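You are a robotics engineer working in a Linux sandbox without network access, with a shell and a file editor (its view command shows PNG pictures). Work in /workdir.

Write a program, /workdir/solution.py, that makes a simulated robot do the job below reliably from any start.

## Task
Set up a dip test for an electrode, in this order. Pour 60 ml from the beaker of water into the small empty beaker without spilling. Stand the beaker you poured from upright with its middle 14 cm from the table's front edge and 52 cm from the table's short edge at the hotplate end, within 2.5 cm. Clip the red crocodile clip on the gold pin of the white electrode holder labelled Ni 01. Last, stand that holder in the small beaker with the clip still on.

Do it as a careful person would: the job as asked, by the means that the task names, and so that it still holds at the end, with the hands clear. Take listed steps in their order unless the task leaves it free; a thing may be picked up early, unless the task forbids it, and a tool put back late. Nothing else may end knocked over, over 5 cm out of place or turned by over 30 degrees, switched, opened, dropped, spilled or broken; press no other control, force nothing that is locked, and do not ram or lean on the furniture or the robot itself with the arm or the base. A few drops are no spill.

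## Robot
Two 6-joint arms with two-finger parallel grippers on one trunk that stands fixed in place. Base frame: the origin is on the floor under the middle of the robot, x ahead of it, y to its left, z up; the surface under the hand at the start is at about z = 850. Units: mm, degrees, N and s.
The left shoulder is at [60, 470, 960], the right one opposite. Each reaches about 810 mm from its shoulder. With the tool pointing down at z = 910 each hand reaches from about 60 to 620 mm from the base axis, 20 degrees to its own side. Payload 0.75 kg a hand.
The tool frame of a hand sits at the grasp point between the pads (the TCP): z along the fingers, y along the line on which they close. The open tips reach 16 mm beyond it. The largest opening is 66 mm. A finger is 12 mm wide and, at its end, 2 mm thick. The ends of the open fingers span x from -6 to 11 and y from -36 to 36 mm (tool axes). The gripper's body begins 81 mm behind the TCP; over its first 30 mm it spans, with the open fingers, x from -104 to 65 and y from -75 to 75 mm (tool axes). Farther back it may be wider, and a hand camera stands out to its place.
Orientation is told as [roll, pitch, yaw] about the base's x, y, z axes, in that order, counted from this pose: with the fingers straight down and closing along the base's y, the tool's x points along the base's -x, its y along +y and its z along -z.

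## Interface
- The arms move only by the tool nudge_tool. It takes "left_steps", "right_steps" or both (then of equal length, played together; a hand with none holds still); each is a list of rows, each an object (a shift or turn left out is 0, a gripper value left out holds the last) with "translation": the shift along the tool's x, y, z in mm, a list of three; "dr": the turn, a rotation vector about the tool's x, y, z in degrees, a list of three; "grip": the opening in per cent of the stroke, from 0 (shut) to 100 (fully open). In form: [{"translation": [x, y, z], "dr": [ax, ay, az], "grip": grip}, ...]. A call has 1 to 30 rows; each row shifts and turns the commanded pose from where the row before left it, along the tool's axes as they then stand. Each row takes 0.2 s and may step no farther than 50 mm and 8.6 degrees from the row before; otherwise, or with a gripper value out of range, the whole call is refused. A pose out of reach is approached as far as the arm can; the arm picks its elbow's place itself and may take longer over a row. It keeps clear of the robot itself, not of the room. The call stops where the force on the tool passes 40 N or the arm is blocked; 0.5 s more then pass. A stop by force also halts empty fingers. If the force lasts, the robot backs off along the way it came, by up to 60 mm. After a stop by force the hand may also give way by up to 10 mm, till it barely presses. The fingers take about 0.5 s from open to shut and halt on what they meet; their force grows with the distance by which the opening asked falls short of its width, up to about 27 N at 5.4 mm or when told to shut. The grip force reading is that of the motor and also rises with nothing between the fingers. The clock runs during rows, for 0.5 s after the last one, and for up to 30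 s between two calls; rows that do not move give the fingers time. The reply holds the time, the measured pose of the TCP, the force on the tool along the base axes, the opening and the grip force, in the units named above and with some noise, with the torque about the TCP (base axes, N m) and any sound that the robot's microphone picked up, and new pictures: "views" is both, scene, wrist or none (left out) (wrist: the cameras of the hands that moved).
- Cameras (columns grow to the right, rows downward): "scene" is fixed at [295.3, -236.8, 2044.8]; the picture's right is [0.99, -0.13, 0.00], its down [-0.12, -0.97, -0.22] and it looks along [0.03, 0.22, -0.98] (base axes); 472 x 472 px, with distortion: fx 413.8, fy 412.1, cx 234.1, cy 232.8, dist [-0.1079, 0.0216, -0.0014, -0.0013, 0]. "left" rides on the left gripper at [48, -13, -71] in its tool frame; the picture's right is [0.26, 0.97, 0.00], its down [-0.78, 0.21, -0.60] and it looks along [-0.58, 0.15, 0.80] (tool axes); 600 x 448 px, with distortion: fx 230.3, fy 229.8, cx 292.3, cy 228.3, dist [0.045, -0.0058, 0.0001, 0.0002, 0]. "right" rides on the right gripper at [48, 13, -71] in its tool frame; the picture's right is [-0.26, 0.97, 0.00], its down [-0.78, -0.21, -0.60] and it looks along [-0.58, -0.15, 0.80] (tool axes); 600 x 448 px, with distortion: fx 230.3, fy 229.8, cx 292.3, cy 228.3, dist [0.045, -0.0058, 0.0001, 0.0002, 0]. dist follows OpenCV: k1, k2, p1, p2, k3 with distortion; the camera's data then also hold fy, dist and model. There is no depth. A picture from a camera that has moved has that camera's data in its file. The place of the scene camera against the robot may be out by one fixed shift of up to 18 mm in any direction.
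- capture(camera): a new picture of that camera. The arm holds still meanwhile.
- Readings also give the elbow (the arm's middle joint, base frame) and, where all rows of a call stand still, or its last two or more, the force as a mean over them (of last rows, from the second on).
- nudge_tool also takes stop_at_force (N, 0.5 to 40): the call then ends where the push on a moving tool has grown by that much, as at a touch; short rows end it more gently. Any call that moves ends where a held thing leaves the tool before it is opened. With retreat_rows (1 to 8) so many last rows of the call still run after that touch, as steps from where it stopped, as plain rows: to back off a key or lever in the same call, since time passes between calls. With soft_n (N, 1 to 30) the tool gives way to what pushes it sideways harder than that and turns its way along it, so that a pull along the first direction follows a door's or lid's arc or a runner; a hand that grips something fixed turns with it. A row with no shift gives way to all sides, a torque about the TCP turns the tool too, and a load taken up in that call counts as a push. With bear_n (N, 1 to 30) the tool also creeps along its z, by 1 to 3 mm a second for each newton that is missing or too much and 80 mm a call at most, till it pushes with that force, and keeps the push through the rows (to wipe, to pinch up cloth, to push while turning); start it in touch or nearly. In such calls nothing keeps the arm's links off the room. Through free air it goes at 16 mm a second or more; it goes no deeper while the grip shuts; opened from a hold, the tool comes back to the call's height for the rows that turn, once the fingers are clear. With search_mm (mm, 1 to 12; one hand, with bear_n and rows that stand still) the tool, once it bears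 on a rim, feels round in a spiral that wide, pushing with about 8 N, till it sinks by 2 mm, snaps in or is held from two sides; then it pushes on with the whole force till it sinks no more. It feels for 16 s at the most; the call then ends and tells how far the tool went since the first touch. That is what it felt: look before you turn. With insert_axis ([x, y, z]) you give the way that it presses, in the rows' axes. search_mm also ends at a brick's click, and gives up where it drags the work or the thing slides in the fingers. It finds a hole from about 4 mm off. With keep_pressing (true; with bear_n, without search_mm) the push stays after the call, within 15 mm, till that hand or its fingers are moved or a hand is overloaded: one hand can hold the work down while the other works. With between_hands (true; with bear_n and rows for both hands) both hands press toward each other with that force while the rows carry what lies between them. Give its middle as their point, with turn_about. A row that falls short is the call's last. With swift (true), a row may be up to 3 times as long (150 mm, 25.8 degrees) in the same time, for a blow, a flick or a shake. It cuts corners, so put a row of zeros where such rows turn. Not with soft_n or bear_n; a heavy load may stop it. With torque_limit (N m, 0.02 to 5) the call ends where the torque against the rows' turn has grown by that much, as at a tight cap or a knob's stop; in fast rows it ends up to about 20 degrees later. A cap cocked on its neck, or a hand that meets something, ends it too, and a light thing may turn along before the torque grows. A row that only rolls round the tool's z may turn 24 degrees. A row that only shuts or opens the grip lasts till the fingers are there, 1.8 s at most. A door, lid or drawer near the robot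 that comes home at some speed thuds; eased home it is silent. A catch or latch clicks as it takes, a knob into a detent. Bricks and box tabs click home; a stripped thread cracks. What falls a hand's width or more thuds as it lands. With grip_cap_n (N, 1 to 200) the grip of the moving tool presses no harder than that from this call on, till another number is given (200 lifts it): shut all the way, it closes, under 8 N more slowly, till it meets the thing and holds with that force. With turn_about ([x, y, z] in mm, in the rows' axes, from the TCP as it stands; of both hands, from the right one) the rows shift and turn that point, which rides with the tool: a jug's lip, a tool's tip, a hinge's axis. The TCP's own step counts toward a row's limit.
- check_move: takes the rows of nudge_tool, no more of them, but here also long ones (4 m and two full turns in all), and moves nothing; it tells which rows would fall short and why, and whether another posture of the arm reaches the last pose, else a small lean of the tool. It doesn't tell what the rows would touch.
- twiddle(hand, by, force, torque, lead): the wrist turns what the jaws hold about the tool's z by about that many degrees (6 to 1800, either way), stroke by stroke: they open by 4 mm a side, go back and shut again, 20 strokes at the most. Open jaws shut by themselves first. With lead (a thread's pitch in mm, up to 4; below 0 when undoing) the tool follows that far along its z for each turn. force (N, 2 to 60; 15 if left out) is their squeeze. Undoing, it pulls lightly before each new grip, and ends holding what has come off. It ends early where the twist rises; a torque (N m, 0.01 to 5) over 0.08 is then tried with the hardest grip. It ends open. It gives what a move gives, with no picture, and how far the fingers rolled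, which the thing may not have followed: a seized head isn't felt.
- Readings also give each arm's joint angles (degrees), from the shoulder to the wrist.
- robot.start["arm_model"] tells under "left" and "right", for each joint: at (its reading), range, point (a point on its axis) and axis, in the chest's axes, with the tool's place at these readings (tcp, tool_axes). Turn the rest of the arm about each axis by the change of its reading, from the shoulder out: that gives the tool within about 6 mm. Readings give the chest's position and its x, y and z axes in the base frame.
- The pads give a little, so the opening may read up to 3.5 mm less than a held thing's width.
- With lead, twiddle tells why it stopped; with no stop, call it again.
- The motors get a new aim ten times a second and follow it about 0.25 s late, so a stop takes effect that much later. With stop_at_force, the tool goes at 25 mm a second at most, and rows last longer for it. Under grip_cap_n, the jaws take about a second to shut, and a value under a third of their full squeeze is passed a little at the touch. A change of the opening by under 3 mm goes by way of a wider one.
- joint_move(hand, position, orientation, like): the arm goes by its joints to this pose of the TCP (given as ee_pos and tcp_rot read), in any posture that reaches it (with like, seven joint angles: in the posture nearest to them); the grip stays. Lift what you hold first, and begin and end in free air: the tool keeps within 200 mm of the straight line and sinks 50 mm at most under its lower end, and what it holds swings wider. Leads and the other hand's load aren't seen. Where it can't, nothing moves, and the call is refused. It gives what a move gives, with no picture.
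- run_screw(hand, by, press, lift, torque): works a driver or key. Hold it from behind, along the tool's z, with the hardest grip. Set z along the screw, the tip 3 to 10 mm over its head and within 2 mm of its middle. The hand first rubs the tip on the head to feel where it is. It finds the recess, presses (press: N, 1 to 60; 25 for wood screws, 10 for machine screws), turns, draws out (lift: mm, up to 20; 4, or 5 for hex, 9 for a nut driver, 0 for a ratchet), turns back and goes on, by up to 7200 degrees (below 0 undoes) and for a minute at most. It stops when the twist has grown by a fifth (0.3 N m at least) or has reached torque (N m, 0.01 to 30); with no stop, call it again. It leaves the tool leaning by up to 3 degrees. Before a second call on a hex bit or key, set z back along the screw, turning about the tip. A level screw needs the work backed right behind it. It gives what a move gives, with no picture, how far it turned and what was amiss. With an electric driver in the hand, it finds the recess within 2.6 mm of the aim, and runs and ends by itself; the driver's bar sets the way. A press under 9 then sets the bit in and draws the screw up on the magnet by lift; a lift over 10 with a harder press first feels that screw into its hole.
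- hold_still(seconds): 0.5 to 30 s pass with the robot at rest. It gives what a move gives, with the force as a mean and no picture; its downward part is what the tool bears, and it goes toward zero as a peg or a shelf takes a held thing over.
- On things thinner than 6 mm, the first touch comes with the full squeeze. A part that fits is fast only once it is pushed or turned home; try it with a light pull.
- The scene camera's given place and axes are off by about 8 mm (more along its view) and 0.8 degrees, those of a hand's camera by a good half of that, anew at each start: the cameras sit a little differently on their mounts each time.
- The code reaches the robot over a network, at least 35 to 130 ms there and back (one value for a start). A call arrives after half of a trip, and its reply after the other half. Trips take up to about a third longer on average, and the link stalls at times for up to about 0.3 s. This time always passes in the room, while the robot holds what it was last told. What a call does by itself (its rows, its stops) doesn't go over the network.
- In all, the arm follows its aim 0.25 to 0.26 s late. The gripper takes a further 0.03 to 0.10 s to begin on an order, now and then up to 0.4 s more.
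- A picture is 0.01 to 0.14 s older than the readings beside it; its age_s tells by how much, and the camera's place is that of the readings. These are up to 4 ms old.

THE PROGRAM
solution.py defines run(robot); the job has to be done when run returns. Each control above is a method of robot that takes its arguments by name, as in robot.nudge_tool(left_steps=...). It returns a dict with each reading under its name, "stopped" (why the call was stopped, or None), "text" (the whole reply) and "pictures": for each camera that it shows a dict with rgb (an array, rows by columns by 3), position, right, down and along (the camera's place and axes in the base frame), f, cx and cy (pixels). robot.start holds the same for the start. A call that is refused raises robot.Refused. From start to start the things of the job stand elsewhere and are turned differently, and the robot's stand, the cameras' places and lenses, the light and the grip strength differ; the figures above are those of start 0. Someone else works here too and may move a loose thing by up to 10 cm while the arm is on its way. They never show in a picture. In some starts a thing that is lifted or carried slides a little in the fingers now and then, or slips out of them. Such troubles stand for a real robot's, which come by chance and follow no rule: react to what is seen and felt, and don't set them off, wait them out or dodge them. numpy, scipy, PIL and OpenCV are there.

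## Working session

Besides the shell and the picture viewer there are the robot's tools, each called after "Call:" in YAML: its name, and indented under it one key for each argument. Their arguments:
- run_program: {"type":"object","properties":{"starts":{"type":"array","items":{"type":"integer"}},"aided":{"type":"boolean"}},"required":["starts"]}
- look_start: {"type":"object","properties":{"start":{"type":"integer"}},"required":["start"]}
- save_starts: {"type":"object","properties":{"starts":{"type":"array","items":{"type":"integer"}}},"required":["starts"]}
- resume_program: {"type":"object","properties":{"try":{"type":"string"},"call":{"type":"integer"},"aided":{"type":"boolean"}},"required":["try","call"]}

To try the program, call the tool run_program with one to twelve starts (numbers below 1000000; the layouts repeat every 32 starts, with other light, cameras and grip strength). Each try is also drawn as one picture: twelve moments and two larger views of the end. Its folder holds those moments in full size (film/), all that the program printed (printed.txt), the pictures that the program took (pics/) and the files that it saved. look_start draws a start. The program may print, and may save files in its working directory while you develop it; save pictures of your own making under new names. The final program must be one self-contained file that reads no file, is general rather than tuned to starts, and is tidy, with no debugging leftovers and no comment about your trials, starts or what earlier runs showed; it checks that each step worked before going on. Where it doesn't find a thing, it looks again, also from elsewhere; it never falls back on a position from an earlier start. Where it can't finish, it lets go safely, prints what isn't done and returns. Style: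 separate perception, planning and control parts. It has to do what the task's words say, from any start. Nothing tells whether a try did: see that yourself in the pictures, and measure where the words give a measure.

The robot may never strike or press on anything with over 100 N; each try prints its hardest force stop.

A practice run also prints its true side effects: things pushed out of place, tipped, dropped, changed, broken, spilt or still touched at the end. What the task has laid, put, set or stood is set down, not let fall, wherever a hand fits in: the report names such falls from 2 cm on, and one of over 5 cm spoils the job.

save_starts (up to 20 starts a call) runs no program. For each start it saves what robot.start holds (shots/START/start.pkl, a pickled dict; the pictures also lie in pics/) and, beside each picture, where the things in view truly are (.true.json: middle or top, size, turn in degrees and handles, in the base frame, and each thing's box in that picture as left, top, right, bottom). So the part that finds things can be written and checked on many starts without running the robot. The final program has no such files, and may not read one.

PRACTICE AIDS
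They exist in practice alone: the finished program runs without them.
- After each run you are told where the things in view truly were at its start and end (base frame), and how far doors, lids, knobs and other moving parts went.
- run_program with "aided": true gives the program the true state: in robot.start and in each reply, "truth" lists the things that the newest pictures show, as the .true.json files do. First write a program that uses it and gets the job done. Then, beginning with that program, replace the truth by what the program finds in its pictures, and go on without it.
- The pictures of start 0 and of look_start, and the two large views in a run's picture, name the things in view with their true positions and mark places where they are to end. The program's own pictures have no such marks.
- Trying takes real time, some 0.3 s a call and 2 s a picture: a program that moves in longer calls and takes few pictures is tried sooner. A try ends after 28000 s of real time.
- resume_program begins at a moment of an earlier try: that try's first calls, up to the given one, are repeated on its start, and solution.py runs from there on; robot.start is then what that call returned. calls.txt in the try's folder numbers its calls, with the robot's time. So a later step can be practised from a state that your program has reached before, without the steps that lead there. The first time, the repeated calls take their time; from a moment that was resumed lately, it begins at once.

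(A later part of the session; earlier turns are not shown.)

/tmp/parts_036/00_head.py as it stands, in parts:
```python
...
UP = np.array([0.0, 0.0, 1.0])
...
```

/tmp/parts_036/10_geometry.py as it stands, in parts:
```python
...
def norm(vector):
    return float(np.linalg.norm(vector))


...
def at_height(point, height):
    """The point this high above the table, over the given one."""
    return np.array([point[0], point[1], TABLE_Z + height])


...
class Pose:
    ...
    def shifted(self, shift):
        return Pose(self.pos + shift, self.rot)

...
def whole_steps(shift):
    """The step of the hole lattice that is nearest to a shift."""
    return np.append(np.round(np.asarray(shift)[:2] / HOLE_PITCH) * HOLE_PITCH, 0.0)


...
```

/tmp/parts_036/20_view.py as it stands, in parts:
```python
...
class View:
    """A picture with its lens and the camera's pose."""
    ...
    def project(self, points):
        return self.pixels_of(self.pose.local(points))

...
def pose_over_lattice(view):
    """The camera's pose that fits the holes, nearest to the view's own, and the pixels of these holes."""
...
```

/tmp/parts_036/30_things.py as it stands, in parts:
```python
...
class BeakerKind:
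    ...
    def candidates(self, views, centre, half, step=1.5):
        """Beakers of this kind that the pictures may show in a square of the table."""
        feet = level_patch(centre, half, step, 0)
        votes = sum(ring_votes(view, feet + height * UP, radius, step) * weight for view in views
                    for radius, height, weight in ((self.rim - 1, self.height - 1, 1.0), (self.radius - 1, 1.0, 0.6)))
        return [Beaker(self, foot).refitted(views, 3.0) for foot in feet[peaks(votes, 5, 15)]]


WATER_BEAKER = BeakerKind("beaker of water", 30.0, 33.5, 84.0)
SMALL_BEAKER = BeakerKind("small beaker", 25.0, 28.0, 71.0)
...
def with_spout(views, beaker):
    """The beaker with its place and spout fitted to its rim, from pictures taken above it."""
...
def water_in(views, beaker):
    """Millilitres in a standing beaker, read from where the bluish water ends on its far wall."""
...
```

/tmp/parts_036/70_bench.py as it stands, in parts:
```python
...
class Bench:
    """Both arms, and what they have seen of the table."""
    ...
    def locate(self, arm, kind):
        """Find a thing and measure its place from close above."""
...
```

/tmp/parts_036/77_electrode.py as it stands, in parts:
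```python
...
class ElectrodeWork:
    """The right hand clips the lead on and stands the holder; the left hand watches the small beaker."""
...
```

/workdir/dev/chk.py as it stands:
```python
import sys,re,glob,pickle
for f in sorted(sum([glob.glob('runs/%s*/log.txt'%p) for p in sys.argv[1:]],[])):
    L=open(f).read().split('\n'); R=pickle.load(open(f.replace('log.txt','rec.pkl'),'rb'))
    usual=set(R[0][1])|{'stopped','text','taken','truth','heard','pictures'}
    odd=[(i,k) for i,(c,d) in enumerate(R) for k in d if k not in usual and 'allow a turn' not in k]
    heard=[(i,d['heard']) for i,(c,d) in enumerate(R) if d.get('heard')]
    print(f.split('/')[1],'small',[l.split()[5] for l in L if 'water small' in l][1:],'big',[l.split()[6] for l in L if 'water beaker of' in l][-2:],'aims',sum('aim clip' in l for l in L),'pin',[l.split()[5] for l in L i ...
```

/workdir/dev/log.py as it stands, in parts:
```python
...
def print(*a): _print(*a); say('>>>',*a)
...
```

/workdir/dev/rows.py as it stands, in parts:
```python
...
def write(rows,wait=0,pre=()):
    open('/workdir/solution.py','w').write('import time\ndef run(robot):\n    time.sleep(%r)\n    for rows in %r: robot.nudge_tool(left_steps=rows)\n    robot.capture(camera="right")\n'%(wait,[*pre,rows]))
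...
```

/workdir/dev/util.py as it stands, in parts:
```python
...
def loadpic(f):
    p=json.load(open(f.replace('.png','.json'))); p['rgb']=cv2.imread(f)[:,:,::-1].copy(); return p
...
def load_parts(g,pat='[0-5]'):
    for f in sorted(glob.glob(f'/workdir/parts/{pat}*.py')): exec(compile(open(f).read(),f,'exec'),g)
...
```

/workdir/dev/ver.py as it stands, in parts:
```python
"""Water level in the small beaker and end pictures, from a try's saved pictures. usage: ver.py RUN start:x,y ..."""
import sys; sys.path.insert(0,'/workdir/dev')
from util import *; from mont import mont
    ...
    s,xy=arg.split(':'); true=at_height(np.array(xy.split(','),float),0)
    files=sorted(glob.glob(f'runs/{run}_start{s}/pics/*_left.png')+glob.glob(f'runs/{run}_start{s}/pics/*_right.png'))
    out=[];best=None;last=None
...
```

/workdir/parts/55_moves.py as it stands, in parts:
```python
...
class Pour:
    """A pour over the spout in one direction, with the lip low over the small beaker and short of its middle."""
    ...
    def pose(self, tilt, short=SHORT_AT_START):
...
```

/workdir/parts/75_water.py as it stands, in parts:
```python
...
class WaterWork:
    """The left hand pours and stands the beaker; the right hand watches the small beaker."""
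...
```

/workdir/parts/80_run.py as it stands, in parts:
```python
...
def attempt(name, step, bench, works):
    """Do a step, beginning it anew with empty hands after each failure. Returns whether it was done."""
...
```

View /workdir/view/ends.png

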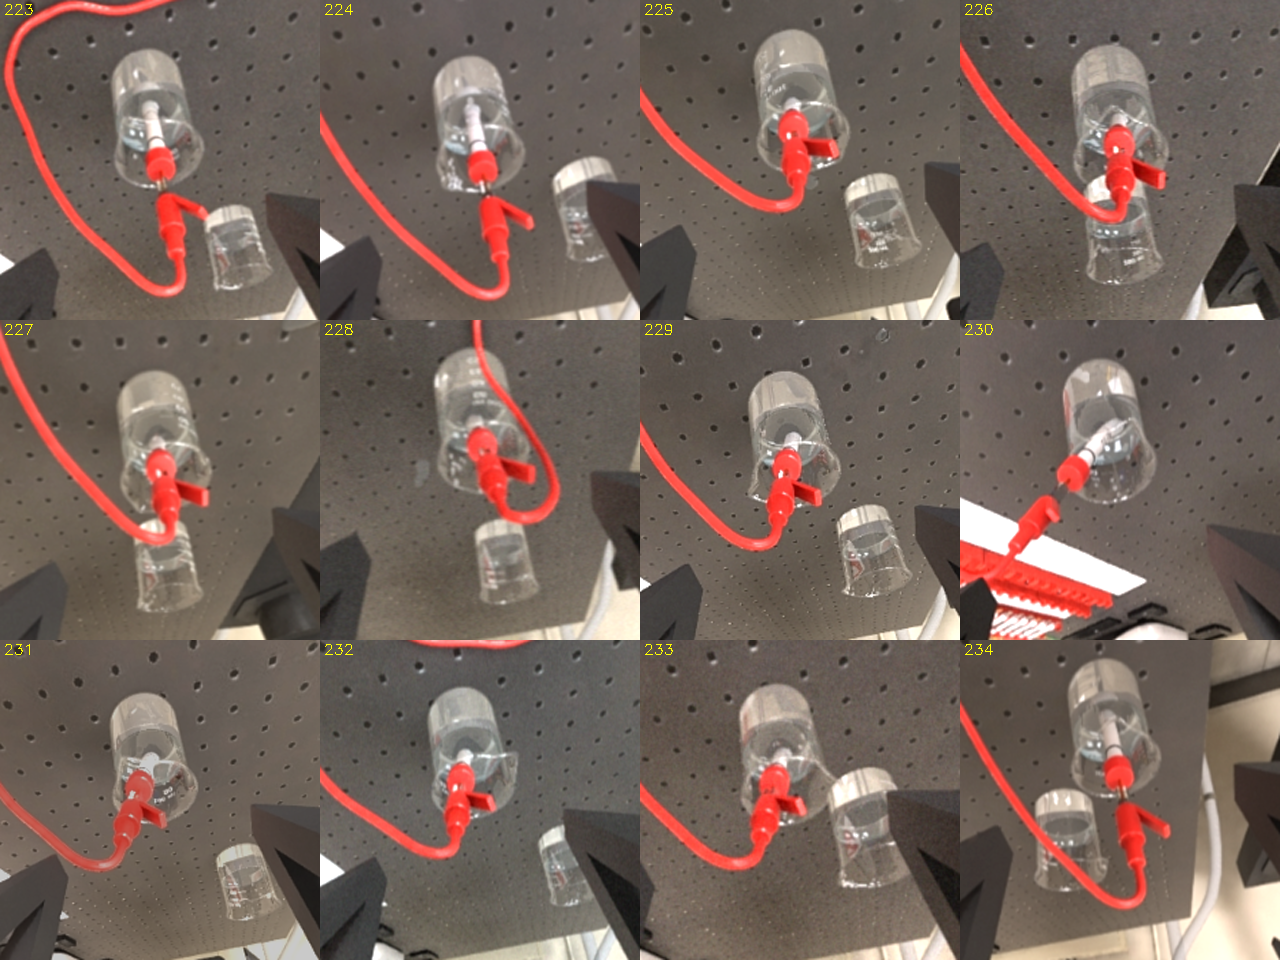

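View /workdir/view/levels.png

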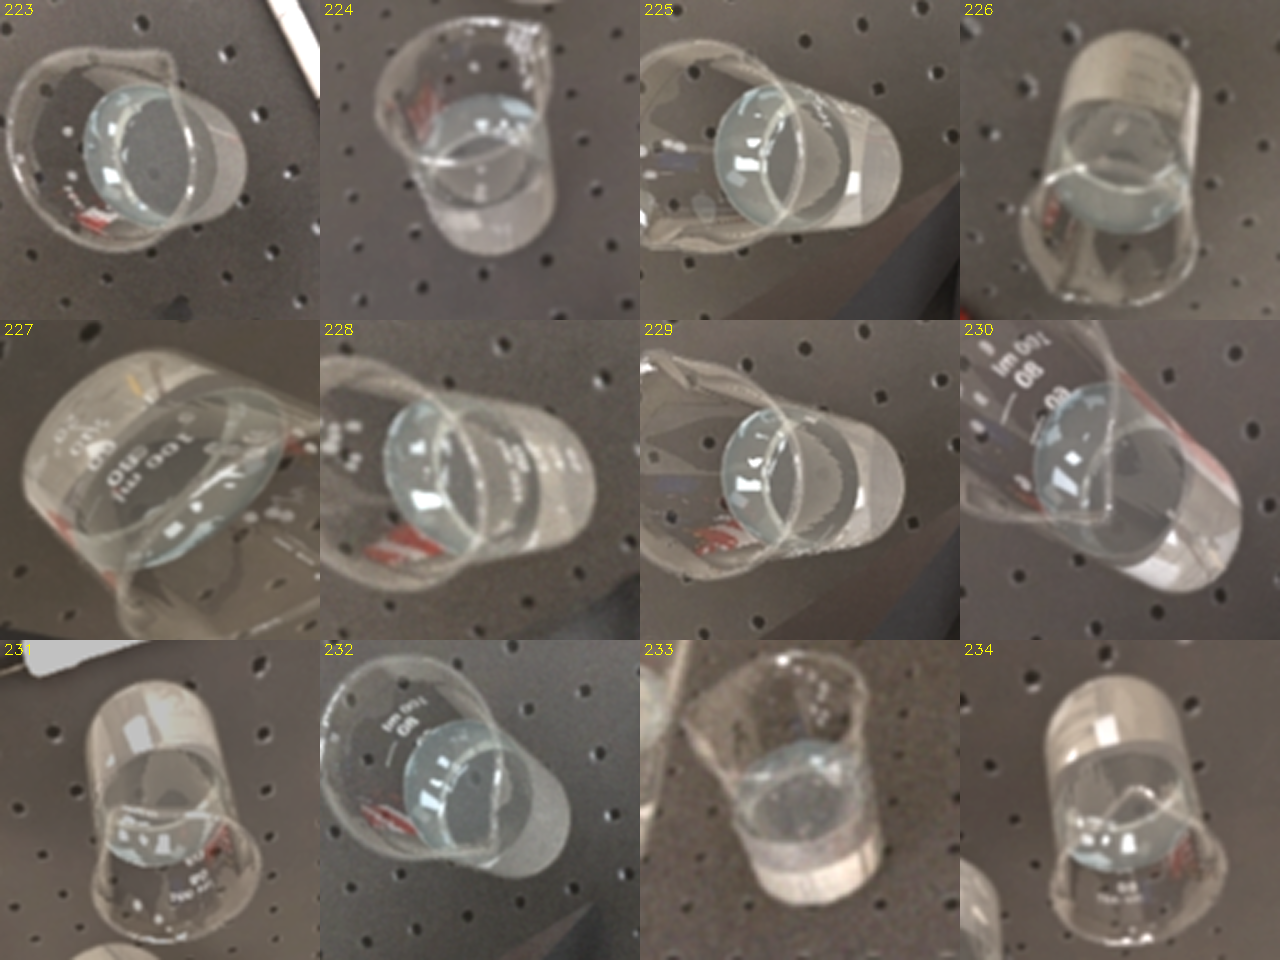

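```bash
cd /workdir && python dev/chk.py 036 | cut -c1-150; python - <<'EOF'
import pickle,glob
a=[]
for f in sorted(glob.glob('/workdir/runs/036*/views.pkl')):
    D=pickle.load(open(f,'rb'))
    t=[d['truth']['small beaker'] for d in D if d.get('truth') and 'small beaker' in d['truth']][-1]
    a.append('%s:%d,%d'%(f.split('start')[1][:3],*t['centre'][:2]))
print(t); print(D[3]['truth'].get('rinse beaker'))
open('/tmp/args036','w').write(' '.join(a))
EOF
python dev/ver.py 036 $(cat /tmp/args036) | cut -c1-230
```

```text
036_start208 small ['64.8'] big ['87.2', '87.7'] aims 15 pin ['0.06', '0.06', '0.36', '0.29'] in ['0.20'] slid 0 [(230, 'snap')] [(49, 'left_mean forc
036_start212 small ['61.6'] big ['88.6', '89.8'] aims 3 pin ['0.05', '0.40', '0.32'] in ['0.21'] slid 0 [(138, 'snap')] [(49, 'left_mean force'), (49,
036_start213 small ['61.0'] big ['90.5', '91.4'] aims 3 pin ['0.05', '0.36', '0.30'] in ['0.21'] slid 0 [(139, 'snap')] [(50, 'left_mean force'), (50,
036_start214 small ['59.9'] big ['89.4', '90.0'] aims 3 pin ['0.06', '0.39', '0.28'] in ['0.20'] slid 0 [(136, 'snap')] [(47, 'left_mean force'), (47,
036_start215 small ['61.4'] big ['88.8', '89.3'] aims 3 pin ['0.05', '0.36', '0.28'] in ['0.21'] slid 0 [(137, 'snap')] [(51, 'left_mean force'), (51,
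036_start216 small ['0.0', '60.5'] big ['89.9', '90.2'] aims 3 pin ['0.06', '0.34', '0.29'] in ['0.22'] slid 0 [(185, 'snap')] [(54, 'left_mean force'
036_start217 small ['62.4'] big ['89.5', '89.6'] aims 3 pin ['0.05', '0.33', '0.26'] in ['0.22'] slid 0 [(146, 'snap')] [(56, 'left_mean force'), (56,
036_start218 small ['61.1'] big ['89.2', '88.2'] aims 3 pin ['0.07', '0.38', '0.28'] in ['0.21'] slid 0 [(139, 'snap')] [(51, 'left_mean force'), (51,
036_start219 small ['61.3'] big ['91.5', '90.9'] aims 9 pin ['0.05', '0.36', '0.28'] in ['0.22'] slid 0 [(162, 'snap')] [(49, 'left_mean force'), (49,
036_start220 small ['62.3'] big ['88.1', '88.8'] aims 3 pin ['0.07', '0.40', '0.34'] in ['0.20'] slid 1 [(136, 'snap')] [(50, 'left_mean force'), (50,
036_start221 small ['60.7'] big ['87.2', '87.5'] aims 3 pin ['0.07', '0.39', '0.34'] in ['0.21'] slid 0 [(139, 'snap')] [(53, 'left_mean force'), (53,
036_start222 small ['59.8', '60.3'] big ['90.4', '89.9'] aims 3 pin ['0.06', '0.04', '0.34', '0.29'] in ['0.21'] slid 0 [(237, 'snap')] [(55, 'left_me
{'name': 'small beaker', 'centre': [387.0, -23.0, 886.0], 'size': [56.0, 54.0, 71.0], 'yaw': -142.0, 'tilt': 0, 'foot_top_z': [850.0, 921.0]}
{'name': 'rinse beaker', 'centre': [420.0, 230.0, 892.0], 'size': [67.0, 65.0, 84.0], 'yaw': -105.0, 'tilt': 0, 'foot_top_z': [850.0, 934.0]}
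208 073r:0 077r:0 080r:0 082r:62 083r:62 086r:63 116l:60 119r:62 121r:63 125l:60 128l:60 204l:60 207r:62 209r:63 211r:63 212l:60 216l:61 217r:0 273l:61 279l:64 281l:61 284r:60 304l:62 319r:91 320l:68 324l:0 328l:68
212 068r:0 069r:0 072r:0 074r:0 078r:0 084r:0 086r:62 087r:60 090r:60 126r:61 128r:60 131l:73 174r:61 181l:60 183l:59 184r:60 186r:60 209l:59 223r:64 224l:66
213 068r:0 069r:0 072r:0 074r:0 078r:0 083r:0 085r:59 086r:57 089r:57 110l:56 113l:59 115l:57 119l:56 127l:56 131l:56 175l:55 181l:58 183l:58 184r:56 207l:58 226r:62 227l:63 233l:0 235l:62
214 067r:0 068r:0 070r:0 072r:0 077r:0 078r:0 080r:61 081r:57 084r:59 108l:58 110l:57 114l:57 117r:0 123l:57 126l:58 172l:56 179l:58 181l:57 182r:57 207l:57 223r:63 224l:65 229l:65 232l:63
215 071r:0 072r:0 074r:0 076r:0 081r:0 082r:0 085r:60 086r:59 088r:58 111l:57 113l:59 119l:56 128l:57 132l:57 174l:56 180l:59 182l:59 207l:59 221r:65 222l:65
216 093l:0 096l:0 100l:0 107r:0 124r:0 125r:0 127r:0 129r:0 134r:0 136r:0 138r:62 139r:59 142r:59 162l:59 164l:0 167l:58 170l:57 179l:57 182l:57 226l:57 232l:59 234l:59 256l:58 272r:0 273l:64 277l:68 279l:0 281l:65
217 062r:0 076r:0 078r:0 080r:0 082r:0 087r:0 089r:0 092r:61 093r:61 095r:59 127l:62 135r:0 136l:62 139l:62 140r:60 183l:62 189l:59 191l:59 215l:59 229r:64 230l:67
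218 070r:0 071r:0 074r:0 076r:0 080r:0 082r:0 084r:59 085r:59 088r:60 108l:59 111l:59 119l:57 123r:0 128l:58 132l:58 177l:58 183l:59 185l:59 206l:62 221r:88 222l:68 228l:63
219 067r:0 069r:0 072r:0 074r:0 078r:0 084r:0 087r:60 088r:57 090r:57 116l:56 119l:55 128l:54 131l:54 201l:54 207l:56 209l:57 233l:55 247r:66 248l:63 252l:68 254l:61 256l:62
220 070r:0 071r:0 073r:0 076r:0 080r:0 083r:0 085r:63 086r:59 089r:60 113l:61 115l:59 119l:58 128l:48 131l:58 173l:59 179l:58 181l:59 182r:60 203l:60 217r:66 218l:66 221l:0 223l:0 226l:64
221 053l:0 058r:0 074r:0 075r:0 077r:0 079r:0 084r:0 086r:0 089r:61 090r:62 092r:62 115l:0 117l:59 121l:60 130l:61 133l:60 176l:58 181l:60 184l:60 209l:60 228r:65 229l:66 232l:70 235l:0 237l:0
222 078r:0 080r:0 084r:0 088r:0 090r:60 091r:59 094r:59 116l:56 119l:58 126l:62 134l:59 139l:58 142l:58 149l:62 152r:58 196l:80 205l:81 209l:57 241l:58 244l:59 282l:57 288l:58 290l:58 309l:57 323r:65 324l:64
```

```bash
cd /workdir && cat > dev/ver2.py <<'EOF'
"""Water in the big beaker before and after, from a try's saved pictures. usage: ver2.py RUN start:x0,y0,x1,y1 ..."""
import sys; sys.path.insert(0,'/workdir/dev')
from util import *
load_parts(globals())
run=sys.argv[1]
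def level(files,true):
    V=[]
    for f in files:
        v=View(loadpic(f)); top_=true+84*UP; px=v.project(top_); d=norm(v.pose.pos-top_)
        if not(150<px[0]<450 and 60<px[1]<300 and d<240): continue
        cam,_=pose_over_lattice(v)
        if cam is None: continue
        v.pose=cam
        b=max(WATER_BEAKER.candidates([v],true,70.0),key=lambda b:b.score-(norm(b.foot-true)>45))
        if b.score<0.2 or norm(b.foot-true)>45: continue
        slant=math.degrees(math.acos((v.pose.pos-b.top)[2]/norm(v.pose.pos-b.top)))
        if V: step=whole_steps(V[0][1].foot-b.foot); v.pose=v.pose.shifted(step); b=replace(b,foot=b.foot+step)
        V.append((v,b,slant))
    if not V: return math.nan
    b,_=with_spout([v for v,_,_ in V],V[0][1]); S=[v for v,_,s in V if 25<s<60]
    return water_in(S,b) if S else math.nan
for arg in sys.argv[2:]:
    s,xy=arg.split(':'); xy=np.array(xy.split(','),float)
    files=sorted(glob.glob(f'runs/{run}_start{s}/pics/*_left.png'))
    a=level(files[6:12],at_height(xy[:2],0)); b=level(files[-3:],at_height(xy[2:],0))
    print(s,'before %.1f after %.1f poured %.1f'%(a,b,a-b),flush=True)
EOF
python dev/ver2.py 046 223:402,236,332,227 224:454,157,333,174 225:550,130,433,176 226:494,243,387,175 227:444,252,333,176 228:481,176,384,227 229:502,155,381,124 230:548,121,439,130 231:499,94,382,125 232:451,157,337,175 233:462,191,381,177 234:481,123,434,176
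```

```text
223 before 149.0 after 88.0 poured 61.0
224 before 148.3 after 91.3 poured 56.9
225 before nan after 88.4 poured nan
226 before 149.6 after 86.0 poured 63.6
227 before 149.1 after 89.3 poured 59.7
228 before 148.2 after 89.8 poured 58.4
229 before 149.1 after 94.5 poured 54.6
230 before nan after 90.7 poured nan
231 before nan after 92.6 poured nan
232 before 147.3 after 86.9 poured 60.4
233 before 149.3 after 92.8 poured 56.5
234 before 148.5 after 86.4 poured 62.1
```

```bash
cd /workdir && cp -r parts /tmp/parts_046 && cp solution.py /tmp/solution_046.py && cat build.sh && ls dev | tr '\n' ' ' && cat dev/devlog.py 2>/dev/null | head -120; ls -t dev/e*.py | head -3
```

```text
#!/bin/bash
cd /workdir
if [ "$1" = final ]; then cat parts/*.py > solution.py; else cat parts/*.py dev/dev_common.py dev/log.py $@ > solution.py; fi
python -m py_compile solution.py && wc -l solution.py
cal.pkl chk.py crop.py dev_common.py e1.py e10.py e11.py e12.py e13.py e14.py e15.py e16.py e17.py e18.py e19.py e2.py e20.py e3.py e4.py e5.py e6.py e7.py e8.py e9.py ed.py holdset.pkl holdset.py kin.py last.sh layouts.py lib0.py lint.py log.py ls.py mkgush.sh mkset.py mont.py moves.py pud.py pud2.py pud3.py pud4.py rd.py rows.py spots.py sv.py t1.py t10.py t11.py t12.py t13.py t14.py t15.py t16.py t17.py t18.py t19.py t2.py t20.py t21.py t22.py t23.py t24.py t25.py t26.py t27.py t28.py t29.py t3.py t30.py t31.py t32.py t33.py t34.py t35.py t36.py t37.py t38.py t39.py t4.py t5.py t6.py t7.py t8.py t9.py util.py ver.py ver2.py vis.py x1.py dev/e20.py
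dev/e19.py
dev/e18.py
```

```bash
cd /workdir && cat dev/dev_common.py dev/log.py | cut -c1-220; echo ------; cat dev/e20.py | cut -c1-200
```

```text
import pickle
np.set_printoptions(precision=1,suppress=True,linewidth=170)
SH=np.array([12.5,-12.5,0])
def pack(d):
    d=dict(d); d['pictures']={k:dict(p,rgb=cv2.imencode('.png',p['rgb'])[1]) for k,p in (d.get('pictures') or {}).items()}; return d
def unpack(d):
    d=dict(d); d['pictures']={k:dict(p,rgb=cv2.imdecode(p['rgb'],1)) for k,p in d['pictures'].items()}; return d
REC=[]
REPLAY=None
class Spy:
    """dev: remembers the newest truth, records and replays"""
    def __init__(s,robot):
        s.r=robot; s.Refused=robot.Refused; s.truth={}; s.n=0; s.old=[]
        if REPLAY: s.old=pickle.load(open(f'/workdir/runs/{REPLAY[0]}/rec.pkl','rb'))[:REPLAY[1]+1]
        s.start=unpack(s.old[0][1]) if s.old else robot.start
        REC.append(('start',pack(s.start))); s.note(s.start)
    def note(s,d):
        for t in d.get('truth') or []:
            if t['name']=='electrode holder' and t['centre'][0]>700: continue
            s.truth[t['name']]=t
    def __getattr__(s,k):
        def f(**kw):
            s.n+=1
            if s.n<len(s.old):
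                assert s.old[s.n][0]==k,(s.n,k,s.old[s.n][0]); d=unpack(s.old[s.n][1])
                if s.n==len(s.old)-1: print('------ live from here')
            else: d=getattr(s.r,k)(**kw)
            REC.append((k,pack(d))); s.note(d)
            if d.get('stopped') or 'heard' in d.get('text',''): print('  !!',s.n,d.get('stopped'),d.get('heard'),[l for l in d['text'].split('\n') if 'heard' in l])
            return d
        return f
    def at(s,name): return np.array(s.truth[name]['centre'])+SH
VIEWS=[]
def keep(v,tag,**k):
    ok,b=cv2.imencode('.png',v.rgb)
    VIEWS.append(dict(tag=tag,png=b,pos=v.pose.pos,rot=v.pose.rot,focal=v.focal,centre=v.centre,dist=v.dist,free=np.packbits(v.free),tool=(v.tool.pos,v.tool.rot) if hasattr(v,'tool') else None,anchored=getattr(v,'anchore
def dumpviews(): pickle.dump(VIEWS,open('views.pkl','wb')); pickle.dump(REC,open('rec.pkl','wb'))
# ---------------- dev logging
import sys as _sys
_run=run
NAMES={'beaker of water':'rinse beaker','small beaker':'small beaker','electrode holder':'electrode holder','red clip':'red crocodile clip'}
SH=np.array([12.5,-11.8,0])
RB=None
def caller(n=2):
    out=[]; f=_sys._getframe(n)
    while f and len(out)<3:
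        if not f.f_code.co_name.startswith(('<','_')): out.append(f.f_code.co_name)
        f=f.f_back
    return '/'.join(out[::-1])
def mid(kind,pose):
    return pose.apply([0,0,kind.height/2] if isinstance(kind,BeakerKind) else [32.5,0,0] if kind is HOLDER else [-26,-5.5,0])
def vs(kind,pose):
    t=RB.truth.get(NAMES[kind.name])
    if not t: return 'at %s'%pose.pos
    ax=pose.rot[:,2] if isinstance(kind,BeakerKind) else pose.rot[:,0]
    return 'err %s tilt %.1f/%s az %.0f/%s'%(mid(kind,pose)-RB.at(NAMES[kind.name]),math.degrees(math.acos(abs(ax[2]))),t['tilt'],azimuth_of(pose.rot[:,0]),t['yaw'])
LOG=open('log.txt','w')
def say(*a): _print('[%d]'%RB.n,*a,file=LOG,flush=True)
import builtins; _print=builtins.print
def print(*a): _print(*a); say('>>>',*a)
def wrap_method(cls,name,after):
    f=getattr(cls,name)
    def _g(self,*a,**k):
        r=f(self,*a,**k); after(self,r,*a,**k); return r
    setattr(cls,name,_g)
def wrap_function(name,after):
    f=globals()[name]
    def _g(*a,**k):
        import time; t=time.process_time(); r=f(*a,**k); after(r,time.process_time()-t,*a,**k); return r
    globals()[name]=_g
def _kept(arm,v):
    v.tool=arm.pose; v.anchored=len(v.holes)>0
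    keep(v,arm.side[0]+':'+caller(3),truth={k:dict(t) for k,t in RB.truth.items()},n=RB.n,held=None if arm.held is None else (arm.held.pos.copy(),arm.held.rot.copy()),opening=arm.opening,holes=len(v.holes),left=arm.calib
wrap_method(Arm,'look',_kept)
wrap_method(Arm,'calibrate',lambda arm,views,s:([_kept(arm,v) for v in views],say(arm.side,'calibrated',arm.calibration.values,arm.calibration.base_shift,[len(v.holes) for v in views])))
def _surveyed(b,r):
    global SH
    SH=SH+whole_steps(b.left.calibration.base_shift-SH) if not RB.truth else SH+whole_steps(b.things[WATER_BEAKER].foot-RB.at('rinse beaker'))
    say('edges',b.front,b.side,'SH',SH,b.right.calibration.base_shift)
    for k,t in b.things.items(): say('   ',k.name,'%.2f'%t.score,vs(k,t.pose))
wrap_method(Bench,'survey',_surveyed)
wrap_method(Bench,'locate',lambda b,t,arm,k:say('located',arm.side,k.name,'%.2f'%t.score,vs(k,t.pose),'ml %.1f'%t.ml if isinstance(t,Beaker) else ''))
def _refit(t,r,views,reach):
    c=caller(3)
    if len(views)==1 and 'candidates' not in c: say('  refit',c,'v%d'%(len(VIEWS)-1),'holes',len(views[0].holes),'%.2f'%r.score,'by',(r.pose.pos-t.pose.pos)[:2],vs(r.kind,r.pose))
wrap_method(Beaker,'refitted',_refit); wrap_method(Lying,'refitted',_refit)
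wrap_method(Arm,'grasp',lambda arm,r,k,p,w:say('grasped',k.name,arm.opening,arm.held.pos))
wrap_function('hold_seen',lambda r,t,views,k,tool,held,turn,reach:say('  hold',caller(3),'v%d'%(len(VIEWS)-1),'holes',[len(v.holes) for v in views],'%.2f'%r[1],vs(k,tool@held),'' if r[0] is held else 'SLID by %s %s: %s'%
wrap_method(ElectrodeWork,'aim_clip',lambda w,r,*a:say('  aim clip',a,'v%d'%(len(VIEWS)-1),vs(CLIP,w.arm.pose@w.arm.held),'holder',vs(HOLDER,r)))
wrap_method(Arm,'touch_down',lambda arm,r,d:say('  touched down: asked %.1f, foot at %.1f'%(d,(arm.pose@arm.held).pos[2]-TABLE_Z),arm.reply[arm.side+"_wrist_force"]))
wrap_function('clip_on_pin',lambda r,t,views,h:say('  clip on pin %.1fs'%t,'%.2f'%r[1],r[0].pos))
wrap_function('holder_in_beaker',lambda r,t,views,s:say('  in beaker %.1fs'%t,'%.2f'%r[1],vs(HOLDER,r[0])))
wrap_function('water_in',lambda r,t,views,b:say('  water',b.kind.name,'v%d'%(len(VIEWS)-1),'%.1f'%r,'tilt',RB.truth.get('rinse beaker',{}).get('tilt')))
wrap_function('with_spout',lambda r,t,views,b:say('  spout %.0f lead %.3f'%(r[0].spout,r[1])))
for _n in ('plan_pour','plan_pour_from_hand','plan_turn','plan_room','plan_clipping','plan_holder','plan_dip'):
    wrap_function(_n,lambda r,t,*a,_n=_n,**k:caller(3).count('plan')==0 and 'suits' not in caller(3) and say(_n,'%.1fs'%t,'NONE' if r is None else [('dir',x.direction,'hold',x.held.inverse().pos[2].round(),round(azimuth_
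def run(robot):
    global RB
    RB=Spy(robot)
    try: _run(RB)
    finally: dumpviews(); print('calls',RB.n,'views',len(VIEWS))
------
REPLAY=('034_start189',77)
def gush(self, top):
    top+=0; off=2*UP-3*heading(self.direction)
    forth = [self.pose(tilt) for tilt in np.arange(top, self.ready_tilt, -5.5)[::-1]]
    hold = [self.pose(top, short) for short in np.linspace(self.SHORT_AT_START, self.SHORT_AT_END, 4+1)[1:]]
    back = [self.pose(tilt, self.SHORT_AT_END).shifted(min(5.0, 2.5 * row) * UP)
            for row, tilt in enumerate(np.arange(top - 7, self.ready_tilt - 2, -7.0), 1)]
    return [p.shifted(off) for p in forth + hold + back]
Pour.gush=gush
```

```bash
cd /workdir && cat > dev/e21.py <<'EOF'
_gush=Pour.gush
Pour.gush=lambda self,top:_gush(self,top-1.1)
WaterWork.TOLERANCE=2.0
def _run(robot):
    bench = Bench(robot)
    works = water, electrode = WaterWork(bench), ElectrodeWork(bench)
    for name,step in [("survey",bench.survey),("pour",water.pour),("stand",water.stand)]:
        if not attempt(name,step,bench,works): return
    print('small at end %.1f'%bench.locate(bench.left,SMALL_BEAKER).ml,'big %.1f'%bench.things[WATER_BEAKER].ml)
EOF
./build.sh dev/e21.py
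```

```text
2373 solution.py
```

Call:
run_program:
  starts: [223,224,226,227,228,229,232,233]
  aided: true

```text
start 223: the program ran to its end; ended at 189 s after 110 calls; force stops 0; side effects: none; picture: runs/047_start223/film.png
truly, at the start (base frame, mm): rinse beaker middle [402.0, 236.0, 892.0], turned 33.0 degrees; small beaker middle [386.0, 24.0, 886.0], turned -68.0 degrees; optical table front edge top [325.0, 130.0, 850.0], turned -90.0 degrees; red crocodile clip middle [471.0, -121.0, 855.0], turned 0.0 degrees; electrode holder middle [391.0, -40.0, 856.0], turned -90.0 degrees; red lead middle [545.0, -312.0, 852.0]
truly, at the end (base frame, mm): rinse beaker middle [341.0, 222.0, 892.0], turned 25.0 degrees; small beaker middle [386.0, 24.0, 886.0], turned -68.0 degrees; optical table front edge top [325.0, 130.0, 850.0], turned -90.0 degrees; red crocodile clip middle [471.0, -121.0, 855.0], turned 0.0 degrees; electrode holder middle [391.0, -40.0, 856.0], turned -90.0 degrees; notebook middle [330.0, -595.0, 856.0], turned -94.0 degrees; paper strip middle [648.0, 32.0, 850.0], its own corners [[618.0, 304.0, 850.0], [619.0, -240.0, 850.0], [677.0, -240.0, 850.0], [676.0, 304.0, 850.0]], 100% lying open; red lead middle [545.0, -312.0, 852.0]; long stir bar middle [550.0, -535.0, 858.0], turned -88.0 degrees; glass dish middle [550.0, -535.0, 856.0], turned -90.0 degrees; marker pen middle [495.0, -650.0, 859.0], turned -84.0 degrees
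truly, parts that move: heat knob turns from 0 (shut) to 280 (open) degrees: 0 at the start, 0 to 0 on the way, 0 at the end; stirring speed knob turns from 0 (shut) to 280 (open) degrees: 0 at the start, 0 to 0 on the way, 0 at the end
small at end 64.0 big 87.9
calls 110 views 44

start 224: the program ran to its end; ended at 203 s after 123 calls; force stops 0; side effects: none; picture: runs/047_start224/film.png
truly, at the start (base frame, mm): rinse beaker middle [454.0, 157.0, 892.0], turned -161.0 degrees; small beaker middle [422.0, 42.0, 886.0], turned 31.0 degrees; optical table front edge top [325.0, 80.0, 850.0], turned -90.0 degrees; red crocodile clip middle [471.0, -171.0, 855.0], turned 0.0 degrees; electrode holder middle [391.0, -90.0, 856.0], turned -90.0 degrees
truly, at the end (base frame, mm): rinse beaker middle [331.0, 175.0, 892.0], turned -120.0 degrees; small beaker middle [363.0, -22.0, 886.0], turned 31.0 degrees; optical table front edge top [325.0, 80.0, 850.0], turned -90.0 degrees; red crocodile clip middle [471.0, -171.0, 855.0], turned 0.0 degrees; electrode holder middle [391.0, -90.0, 856.0], turned -90.0 degrees; red lead middle [545.0, -362.0, 852.0]; notebook middle [330.0, -645.0, 856.0], turned -94.0 degrees; paper strip middle [648.0, -18.0, 850.0], its own corners [[618.0, 254.0, 850.0], [619.0, -290.0, 850.0], [677.0, -290.0, 850.0], [676.0, 254.0, 850.0]], 100% lying open; medium stir bar middle [534.0, -585.0, 858.0], turned -96.0 degrees; long stir bar middle [550.0, -585.0, 858.0], turned -88.0 degrees; glass dish middle [550.0, -585.0, 856.0], turned -90.0 degrees; webcam middle [689.0, -348.0, 909.0], turned -90.0 degrees; marker pen middle [495.0, -700.0, 859.0], turned -84.0 degrees
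truly, parts that move: heat knob turns from 0 (shut) to 280 (open) degrees: 0 at the start, 0 to 0 on the way, 0 at the end; stirring speed knob turns from 0 (shut) to 280 (open) degrees: 0 at the start, 0 to 0 on the way, 0 at the end
Could not pour: the small beaker didn't stay in its place.
small at end 63.8 big 86.6
calls 123 views 50

start 226: the program ran to its end; ended at 187 s after 109 calls; force stops 0; side effects: none; picture: runs/047_start226/film.png
truly, at the start (base frame, mm): rinse beaker middle [494.0, 243.0, 892.0], turned -51.0 degrees; small beaker middle [391.0, 64.0, 886.0], turned -81.0 degrees; optical table front edge top [375.0, 80.0, 850.0], turned -90.0 degrees; red crocodile clip middle [521.0, -171.0, 855.0], turned 0.0 degrees; electrode holder middle [441.0, -90.0, 856.0], turned -90.0 degrees
truly, at the end (base frame, mm): rinse beaker middle [380.0, 174.0, 892.0], turned -49.0 degrees; small beaker middle [334.0, 68.0, 886.0], turned -82.0 degrees; optical table front edge top [375.0, 80.0, 850.0], turned -90.0 degrees; red crocodile clip middle [521.0, -171.0, 855.0], turned 0.0 degrees; electrode holder middle [441.0, -90.0, 856.0], turned -90.0 degrees; notebook middle [380.0, -645.0, 856.0], turned -94.0 degrees; red lead middle [595.0, -362.0, 852.0]; medium stir bar middle [584.0, -585.0, 858.0], turned -96.0 degrees; long stir bar middle [600.0, -585.0, 858.0], turned -88.0 degrees; glass dish middle [600.0, -585.0, 856.0], turned -90.0 degrees; paper strip middle [698.0, -18.0, 850.0], its own corners [[669.0, 254.0, 850.0], [668.0, -291.0, 850.0], [726.0, -291.0, 850.0], [727.0, 254.0, 850.0]], 100% lying open; marker pen middle [545.0, -700.0, 859.0], turned -84.0 degrees
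truly, parts that move: heat knob turns from 0 (shut) to 280 (open) degrees: 0 at the start, 0 to 0 on the way, 0 at the end; stirring speed knob turns from 0 (shut) to 280 (open) degrees: 0 at the start, 0 to 0 on the way, 0 at the end
small at end 58.6 big 92.7
calls 109 views 47

start 227: the program ran to its end; ended at 202 s after 120 calls; force stops 0; side effects: none; picture: runs/047_start227/film.png
truly, at the start (base frame, mm): rinse beaker middle [444.0, 252.0, 892.0], turned 39.0 degrees; small beaker middle [343.0, 26.0, 886.0], turned 62.0 degrees; optical table front edge top [325.0, 80.0, 850.0], turned -90.0 degrees; red crocodile clip middle [471.0, -171.0, 855.0], turned 0.0 degrees; electrode holder middle [391.0, -90.0, 856.0], turned -90.0 degrees
truly, at the end (base frame, mm): rinse beaker middle [337.0, 173.0, 892.0], turned 21.0 degrees; small beaker middle [395.0, -39.0, 886.0], turned 61.0 degrees; optical table front edge top [325.0, 80.0, 850.0], turned -90.0 degrees; red crocodile clip middle [471.0, -171.0, 855.0], turned 0.0 degrees; electrode holder middle [391.0, -90.0, 856.0], turned -90.0 degrees; notebook middle [330.0, -645.0, 856.0], turned -94.0 degrees; paper strip middle [648.0, -18.0, 850.0], its own corners [[618.0, 254.0, 850.0], [619.0, -290.0, 850.0], [677.0, -290.0, 850.0], [676.0, 254.0, 850.0]], 100% lying open; red lead middle [545.0, -362.0, 852.0]; long stir bar middle [550.0, -585.0, 858.0], turned -88.0 degrees; glass dish middle [550.0, -585.0, 856.0], turned -90.0 degrees; marker pen middle [495.0, -700.0, 859.0], turned -84.0 degrees; paper strip middle [771.0, -30.0, 850.0], its own corners [[745.0, 242.0, 850.0], [744.0, -302.0, 850.0], [798.0, -302.0, 850.0], [799.0, 242.0, 850.0]], 100%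 lying open; webcam middle [689.0, -348.0, 909.0], turned -90.0 degrees
truly, parts that move: heat knob turns from 0 (shut) to 280 (open) degrees: 0 at the start, 0 to 0 on the way, 0 at the end; stirring speed knob turns from 0 (shut) to 280 (open) degrees: 0 at the start, 0 to 0 on the way, 0 at the end; potentiostat power button slides from 0 (shut) to 2 (open) mm: -0 at the start, -0 to -0 on the way, -0 at the end; potentiostat run button slides from 0 (shut) to 2 (open) mm: -0 at the start, -0 to -0 on the way, -0 at the end
Could not pour: the small beaker didn't stay in its place.
small at end 61.4 big 89.3
calls 120 views 50

start 228: the program ran to its end; ended at 190 s after 114 calls; force stops 0; side effects: none; picture: runs/047_start228/film.png
truly, at the start (base frame, mm): rinse beaker middle [481.0, 176.0, 892.0], turned -124.0 degrees; small beaker middle [373.0, 31.0, 886.0], turned 78.0 degrees; optical table front edge top [375.0, 130.0, 850.0], turned -90.0 degrees; red crocodile clip middle [521.0, -121.0, 855.0], turned 0.0 degrees; electrode holder middle [441.0, -40.0, 856.0], turned -90.0 degrees
truly, at the end (base frame, mm): rinse beaker middle [385.0, 223.0, 892.0], turned -132.0 degrees; small beaker middle [312.0, 39.0, 886.0], turned 77.0 degrees; optical table front edge top [375.0, 130.0, 850.0], turned -90.0 degrees; red crocodile clip middle [521.0, -121.0, 855.0], turned 0.0 degrees; electrode holder middle [441.0, -40.0, 856.0], turned -90.0 degrees; notebook middle [380.0, -595.0, 856.0], turned -94.0 degrees; medium stir bar middle [584.0, -535.0, 858.0], turned -96.0 degrees; red lead middle [595.0, -312.0, 852.0]; long stir bar middle [600.0, -535.0, 858.0], turned -88.0 degrees; glass dish middle [600.0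, -535.0, 856.0], turned -90.0 degrees; short stir bar middle [616.0, -535.0, 858.0], turned -80.0 degrees; marker pen middle [545.0, -650.0, 859.0], turned -84.0 degrees; paper strip middle [698.0, 32.0, 850.0], its own corners [[668.0, 304.0, 850.0], [669.0, -240.0, 850.0], [727.0, -240.0, 850.0], [726.0, 304.0, 850.0]], 100% lying open
truly, parts that move: heat knob turns from 0 (shut) to 280 (open) degrees: 0 at the start, 0 to 0 on the way, 0 at the end; stirring speed knob turns from 0 (shut) to 280 (open) degrees: 0 at the start, 0 to 0 on the way, 0 at the end
small at end 62.2 big 87.6
calls 114 views 47

start 229: the program ran to its end; ended at 195 s after 109 calls; force stops 0; side effects: none; picture: runs/047_start229/film.png
truly, at the start (base frame, mm): rinse beaker middle [502.0, 155.0, 892.0], turned 13.0 degrees; small beaker middle [433.0, -41.0, 886.0], turned 11.0 degrees; optical table front edge top [375.0, 30.0, 850.0], turned -90.0 degrees; red crocodile clip middle [521.0, -221.0, 855.0], turned 0.0 degrees; electrode holder middle [441.0, -140.0, 856.0], turned -90.0 degrees
truly, at the end (base frame, mm): rinse beaker middle [381.0, 125.0, 892.0], turned 13.0 degrees; small beaker middle [435.0, -40.0, 886.0], turned 11.0 degrees; optical table front edge top [375.0, 30.0, 850.0], turned -90.0 degrees; red crocodile clip middle [521.0, -221.0, 855.0], turned 0.0 degrees; electrode holder middle [441.0, -140.0, 856.0], turned -90.0 degrees; paper strip middle [698.0, -68.0, 850.0], its own corners [[668.0, 204.0, 850.0], [669.0, -340.0, 850.0], [727.0, -340.0, 850.0], [726.0, 204.0, 850.0]], 100% lying open; red lead middle [595.0, -412.0, 852.0]; notebook middle [380.0, -695.0, 856.0], turned -94.0 degrees; medium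 stir bar middle [584.0, -635.0, 858.0], turned -96.0 degrees; long stir bar middle [600.0, -635.0, 858.0], turned -88.0 degrees; glass dish middle [600.0, -635.0, 856.0], turned -90.0 degrees; short stir bar middle [616.0, -635.0, 858.0], turned -80.0 degrees
truly, parts that move: heat knob turns from 0 (shut) to 280 (open) degrees: 0 at the start, 0 to 0 on the way, 0 at the end; stirring speed knob turns from 0 (shut) to 280 (open) degrees: 0 at the start, 0 to 0 on the way, 0 at the end
small at end 63.8 big 88.8
calls 109 views 44

start 232: the program ran to its end; ended at 261 s after 149 calls; force stops 0; side effects: none; picture: runs/047_start232/film.png
truly, at the start (base frame, mm): rinse beaker middle [451.0, 157.0, 892.0], turned -174.0 degrees; small beaker middle [421.0, -21.0, 886.0], turned -152.0 degrees; optical table front edge top [325.0, 80.0, 850.0], turned -90.0 degrees; red crocodile clip middle [471.0, -171.0, 855.0], turned 0.0 degrees; electrode holder middle [391.0, -90.0, 856.0], turned -90.0 degrees
truly, at the end (base frame, mm): rinse beaker middle [336.0, 171.0, 892.0], turned -153.0 degrees; small beaker middle [421.0, -21.0, 886.0], turned -152.0 degrees; optical table front edge top [325.0, 80.0, 850.0], turned -90.0 degrees; red crocodile clip middle [471.0, -171.0, 855.0], turned 0.0 degrees; electrode holder middle [391.0, -90.0, 856.0], turned -90.0 degrees; notebook middle [330.0, -645.0, 856.0], turned -94.0 degrees; paper strip middle [648.0, -18.0, 850.0], its own corners [[618.0, 254.0, 850.0], [619.0, -290.0, 850.0], [677.0, -290.0, 850.0], [676.0, 254.0, 850.0]], 100% lying open; red lead middle [545.0, -362.0, 852.0]; long stir bar middle [550.0, -585.0, 858.0], turned -88.0 degrees; glass dish middle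 [550.0, -585.0, 856.0], turned -90.0 degrees; marker pen middle [495.0, -700.0, 859.0], turned -84.0 degrees; webcam middle [689.0, -348.0, 909.0], turned -90.0 degrees; paper strip middle [771.0, -30.0, 850.0], its own corners [[745.0, 242.0, 850.0], [744.0, -302.0, 850.0], [798.0, -302.0, 850.0], [799.0, 242.0, 850.0]], 100% lying open
truly, parts that move: heat knob turns from 0 (shut) to 280 (open) degrees: 0 at the start, 0 to 0 on the way, 0 at the end; stirring speed knob turns from 0 (shut) to 280 (open) degrees: 0 at the start, 0 to 0 on the way, 0 at the end; potentiostat power button slides from 0 (shut) to 2 (open) mm: -0 at the start, -0 to -0 on the way, -0 at the end; potentiostat run button slides from 0 (shut) to 2 (open) mm: -0 at the start, -0 to -0 on the way, -0 at the end
Could not pour: the beaker has slipped in the fingers.
small at end 56.9 big 91.4
calls 149 views 56

start 233: the program ran to its end; ended at 179 s after 98 calls; force stops 0; side effects: none; picture: runs/047_start233/film.png
truly, at the start (base frame, mm): rinse beaker middle [462.0, 191.0, 892.0], turned 17.0 degrees; small beaker middle [437.0, 84.0, 886.0], turned 169.0 degrees; optical table front edge top [375.0, 80.0, 850.0], turned -90.0 degrees; red crocodile clip middle [521.0, -171.0, 855.0], turned 0.0 degrees; electrode holder middle [441.0, -90.0, 856.0], turned -90.0 degrees
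truly, at the end (base frame, mm): rinse beaker middle [381.0, 172.0, 892.0], turned 30.0 degrees; small beaker middle [437.0, 84.0, 886.0], turned 169.0 degrees; optical table front edge top [375.0, 80.0, 850.0], turned -90.0 degrees; red crocodile clip middle [521.0, -171.0, 855.0], turned 0.0 degrees; electrode holder middle [441.0, -90.0, 856.0], turned -90.0 degrees; notebook middle [380.0, -645.0, 856.0], turned -94.0 degrees; paper strip middle [698.0, -18.0, 850.0], its own corners [[668.0, 254.0, 850.0], [669.0, -290.0, 850.0], [727.0, -290.0, 850.0], [726.0, 254.0, 850.0]], 100% lying open; red lead middle [595.0, -362.0, 852.0]; medium stir bar middle [584.0, -585.0, 858.0], turned -96.0 degrees; long stir bar middle [600.0, -585.0, 858.0], turned -88.0 degrees; glass dish middle [600.0, -585.0, 856.0], turned -90.0 degrees; short stir bar middle [616.0, -585.0, 858.0], turned -80.0 degrees
truly, parts that move: heat knob turns from 0 (shut) to 280 (open) degrees: 0 at the start, 0 to 0 on the way, 0 at the end; stirring speed knob turns from 0 (shut) to 280 (open) degrees: 0 at the start, 0 to 0 on the way, 0 at the end
small at end 54.7 big 95.9
calls 98 views 39
```

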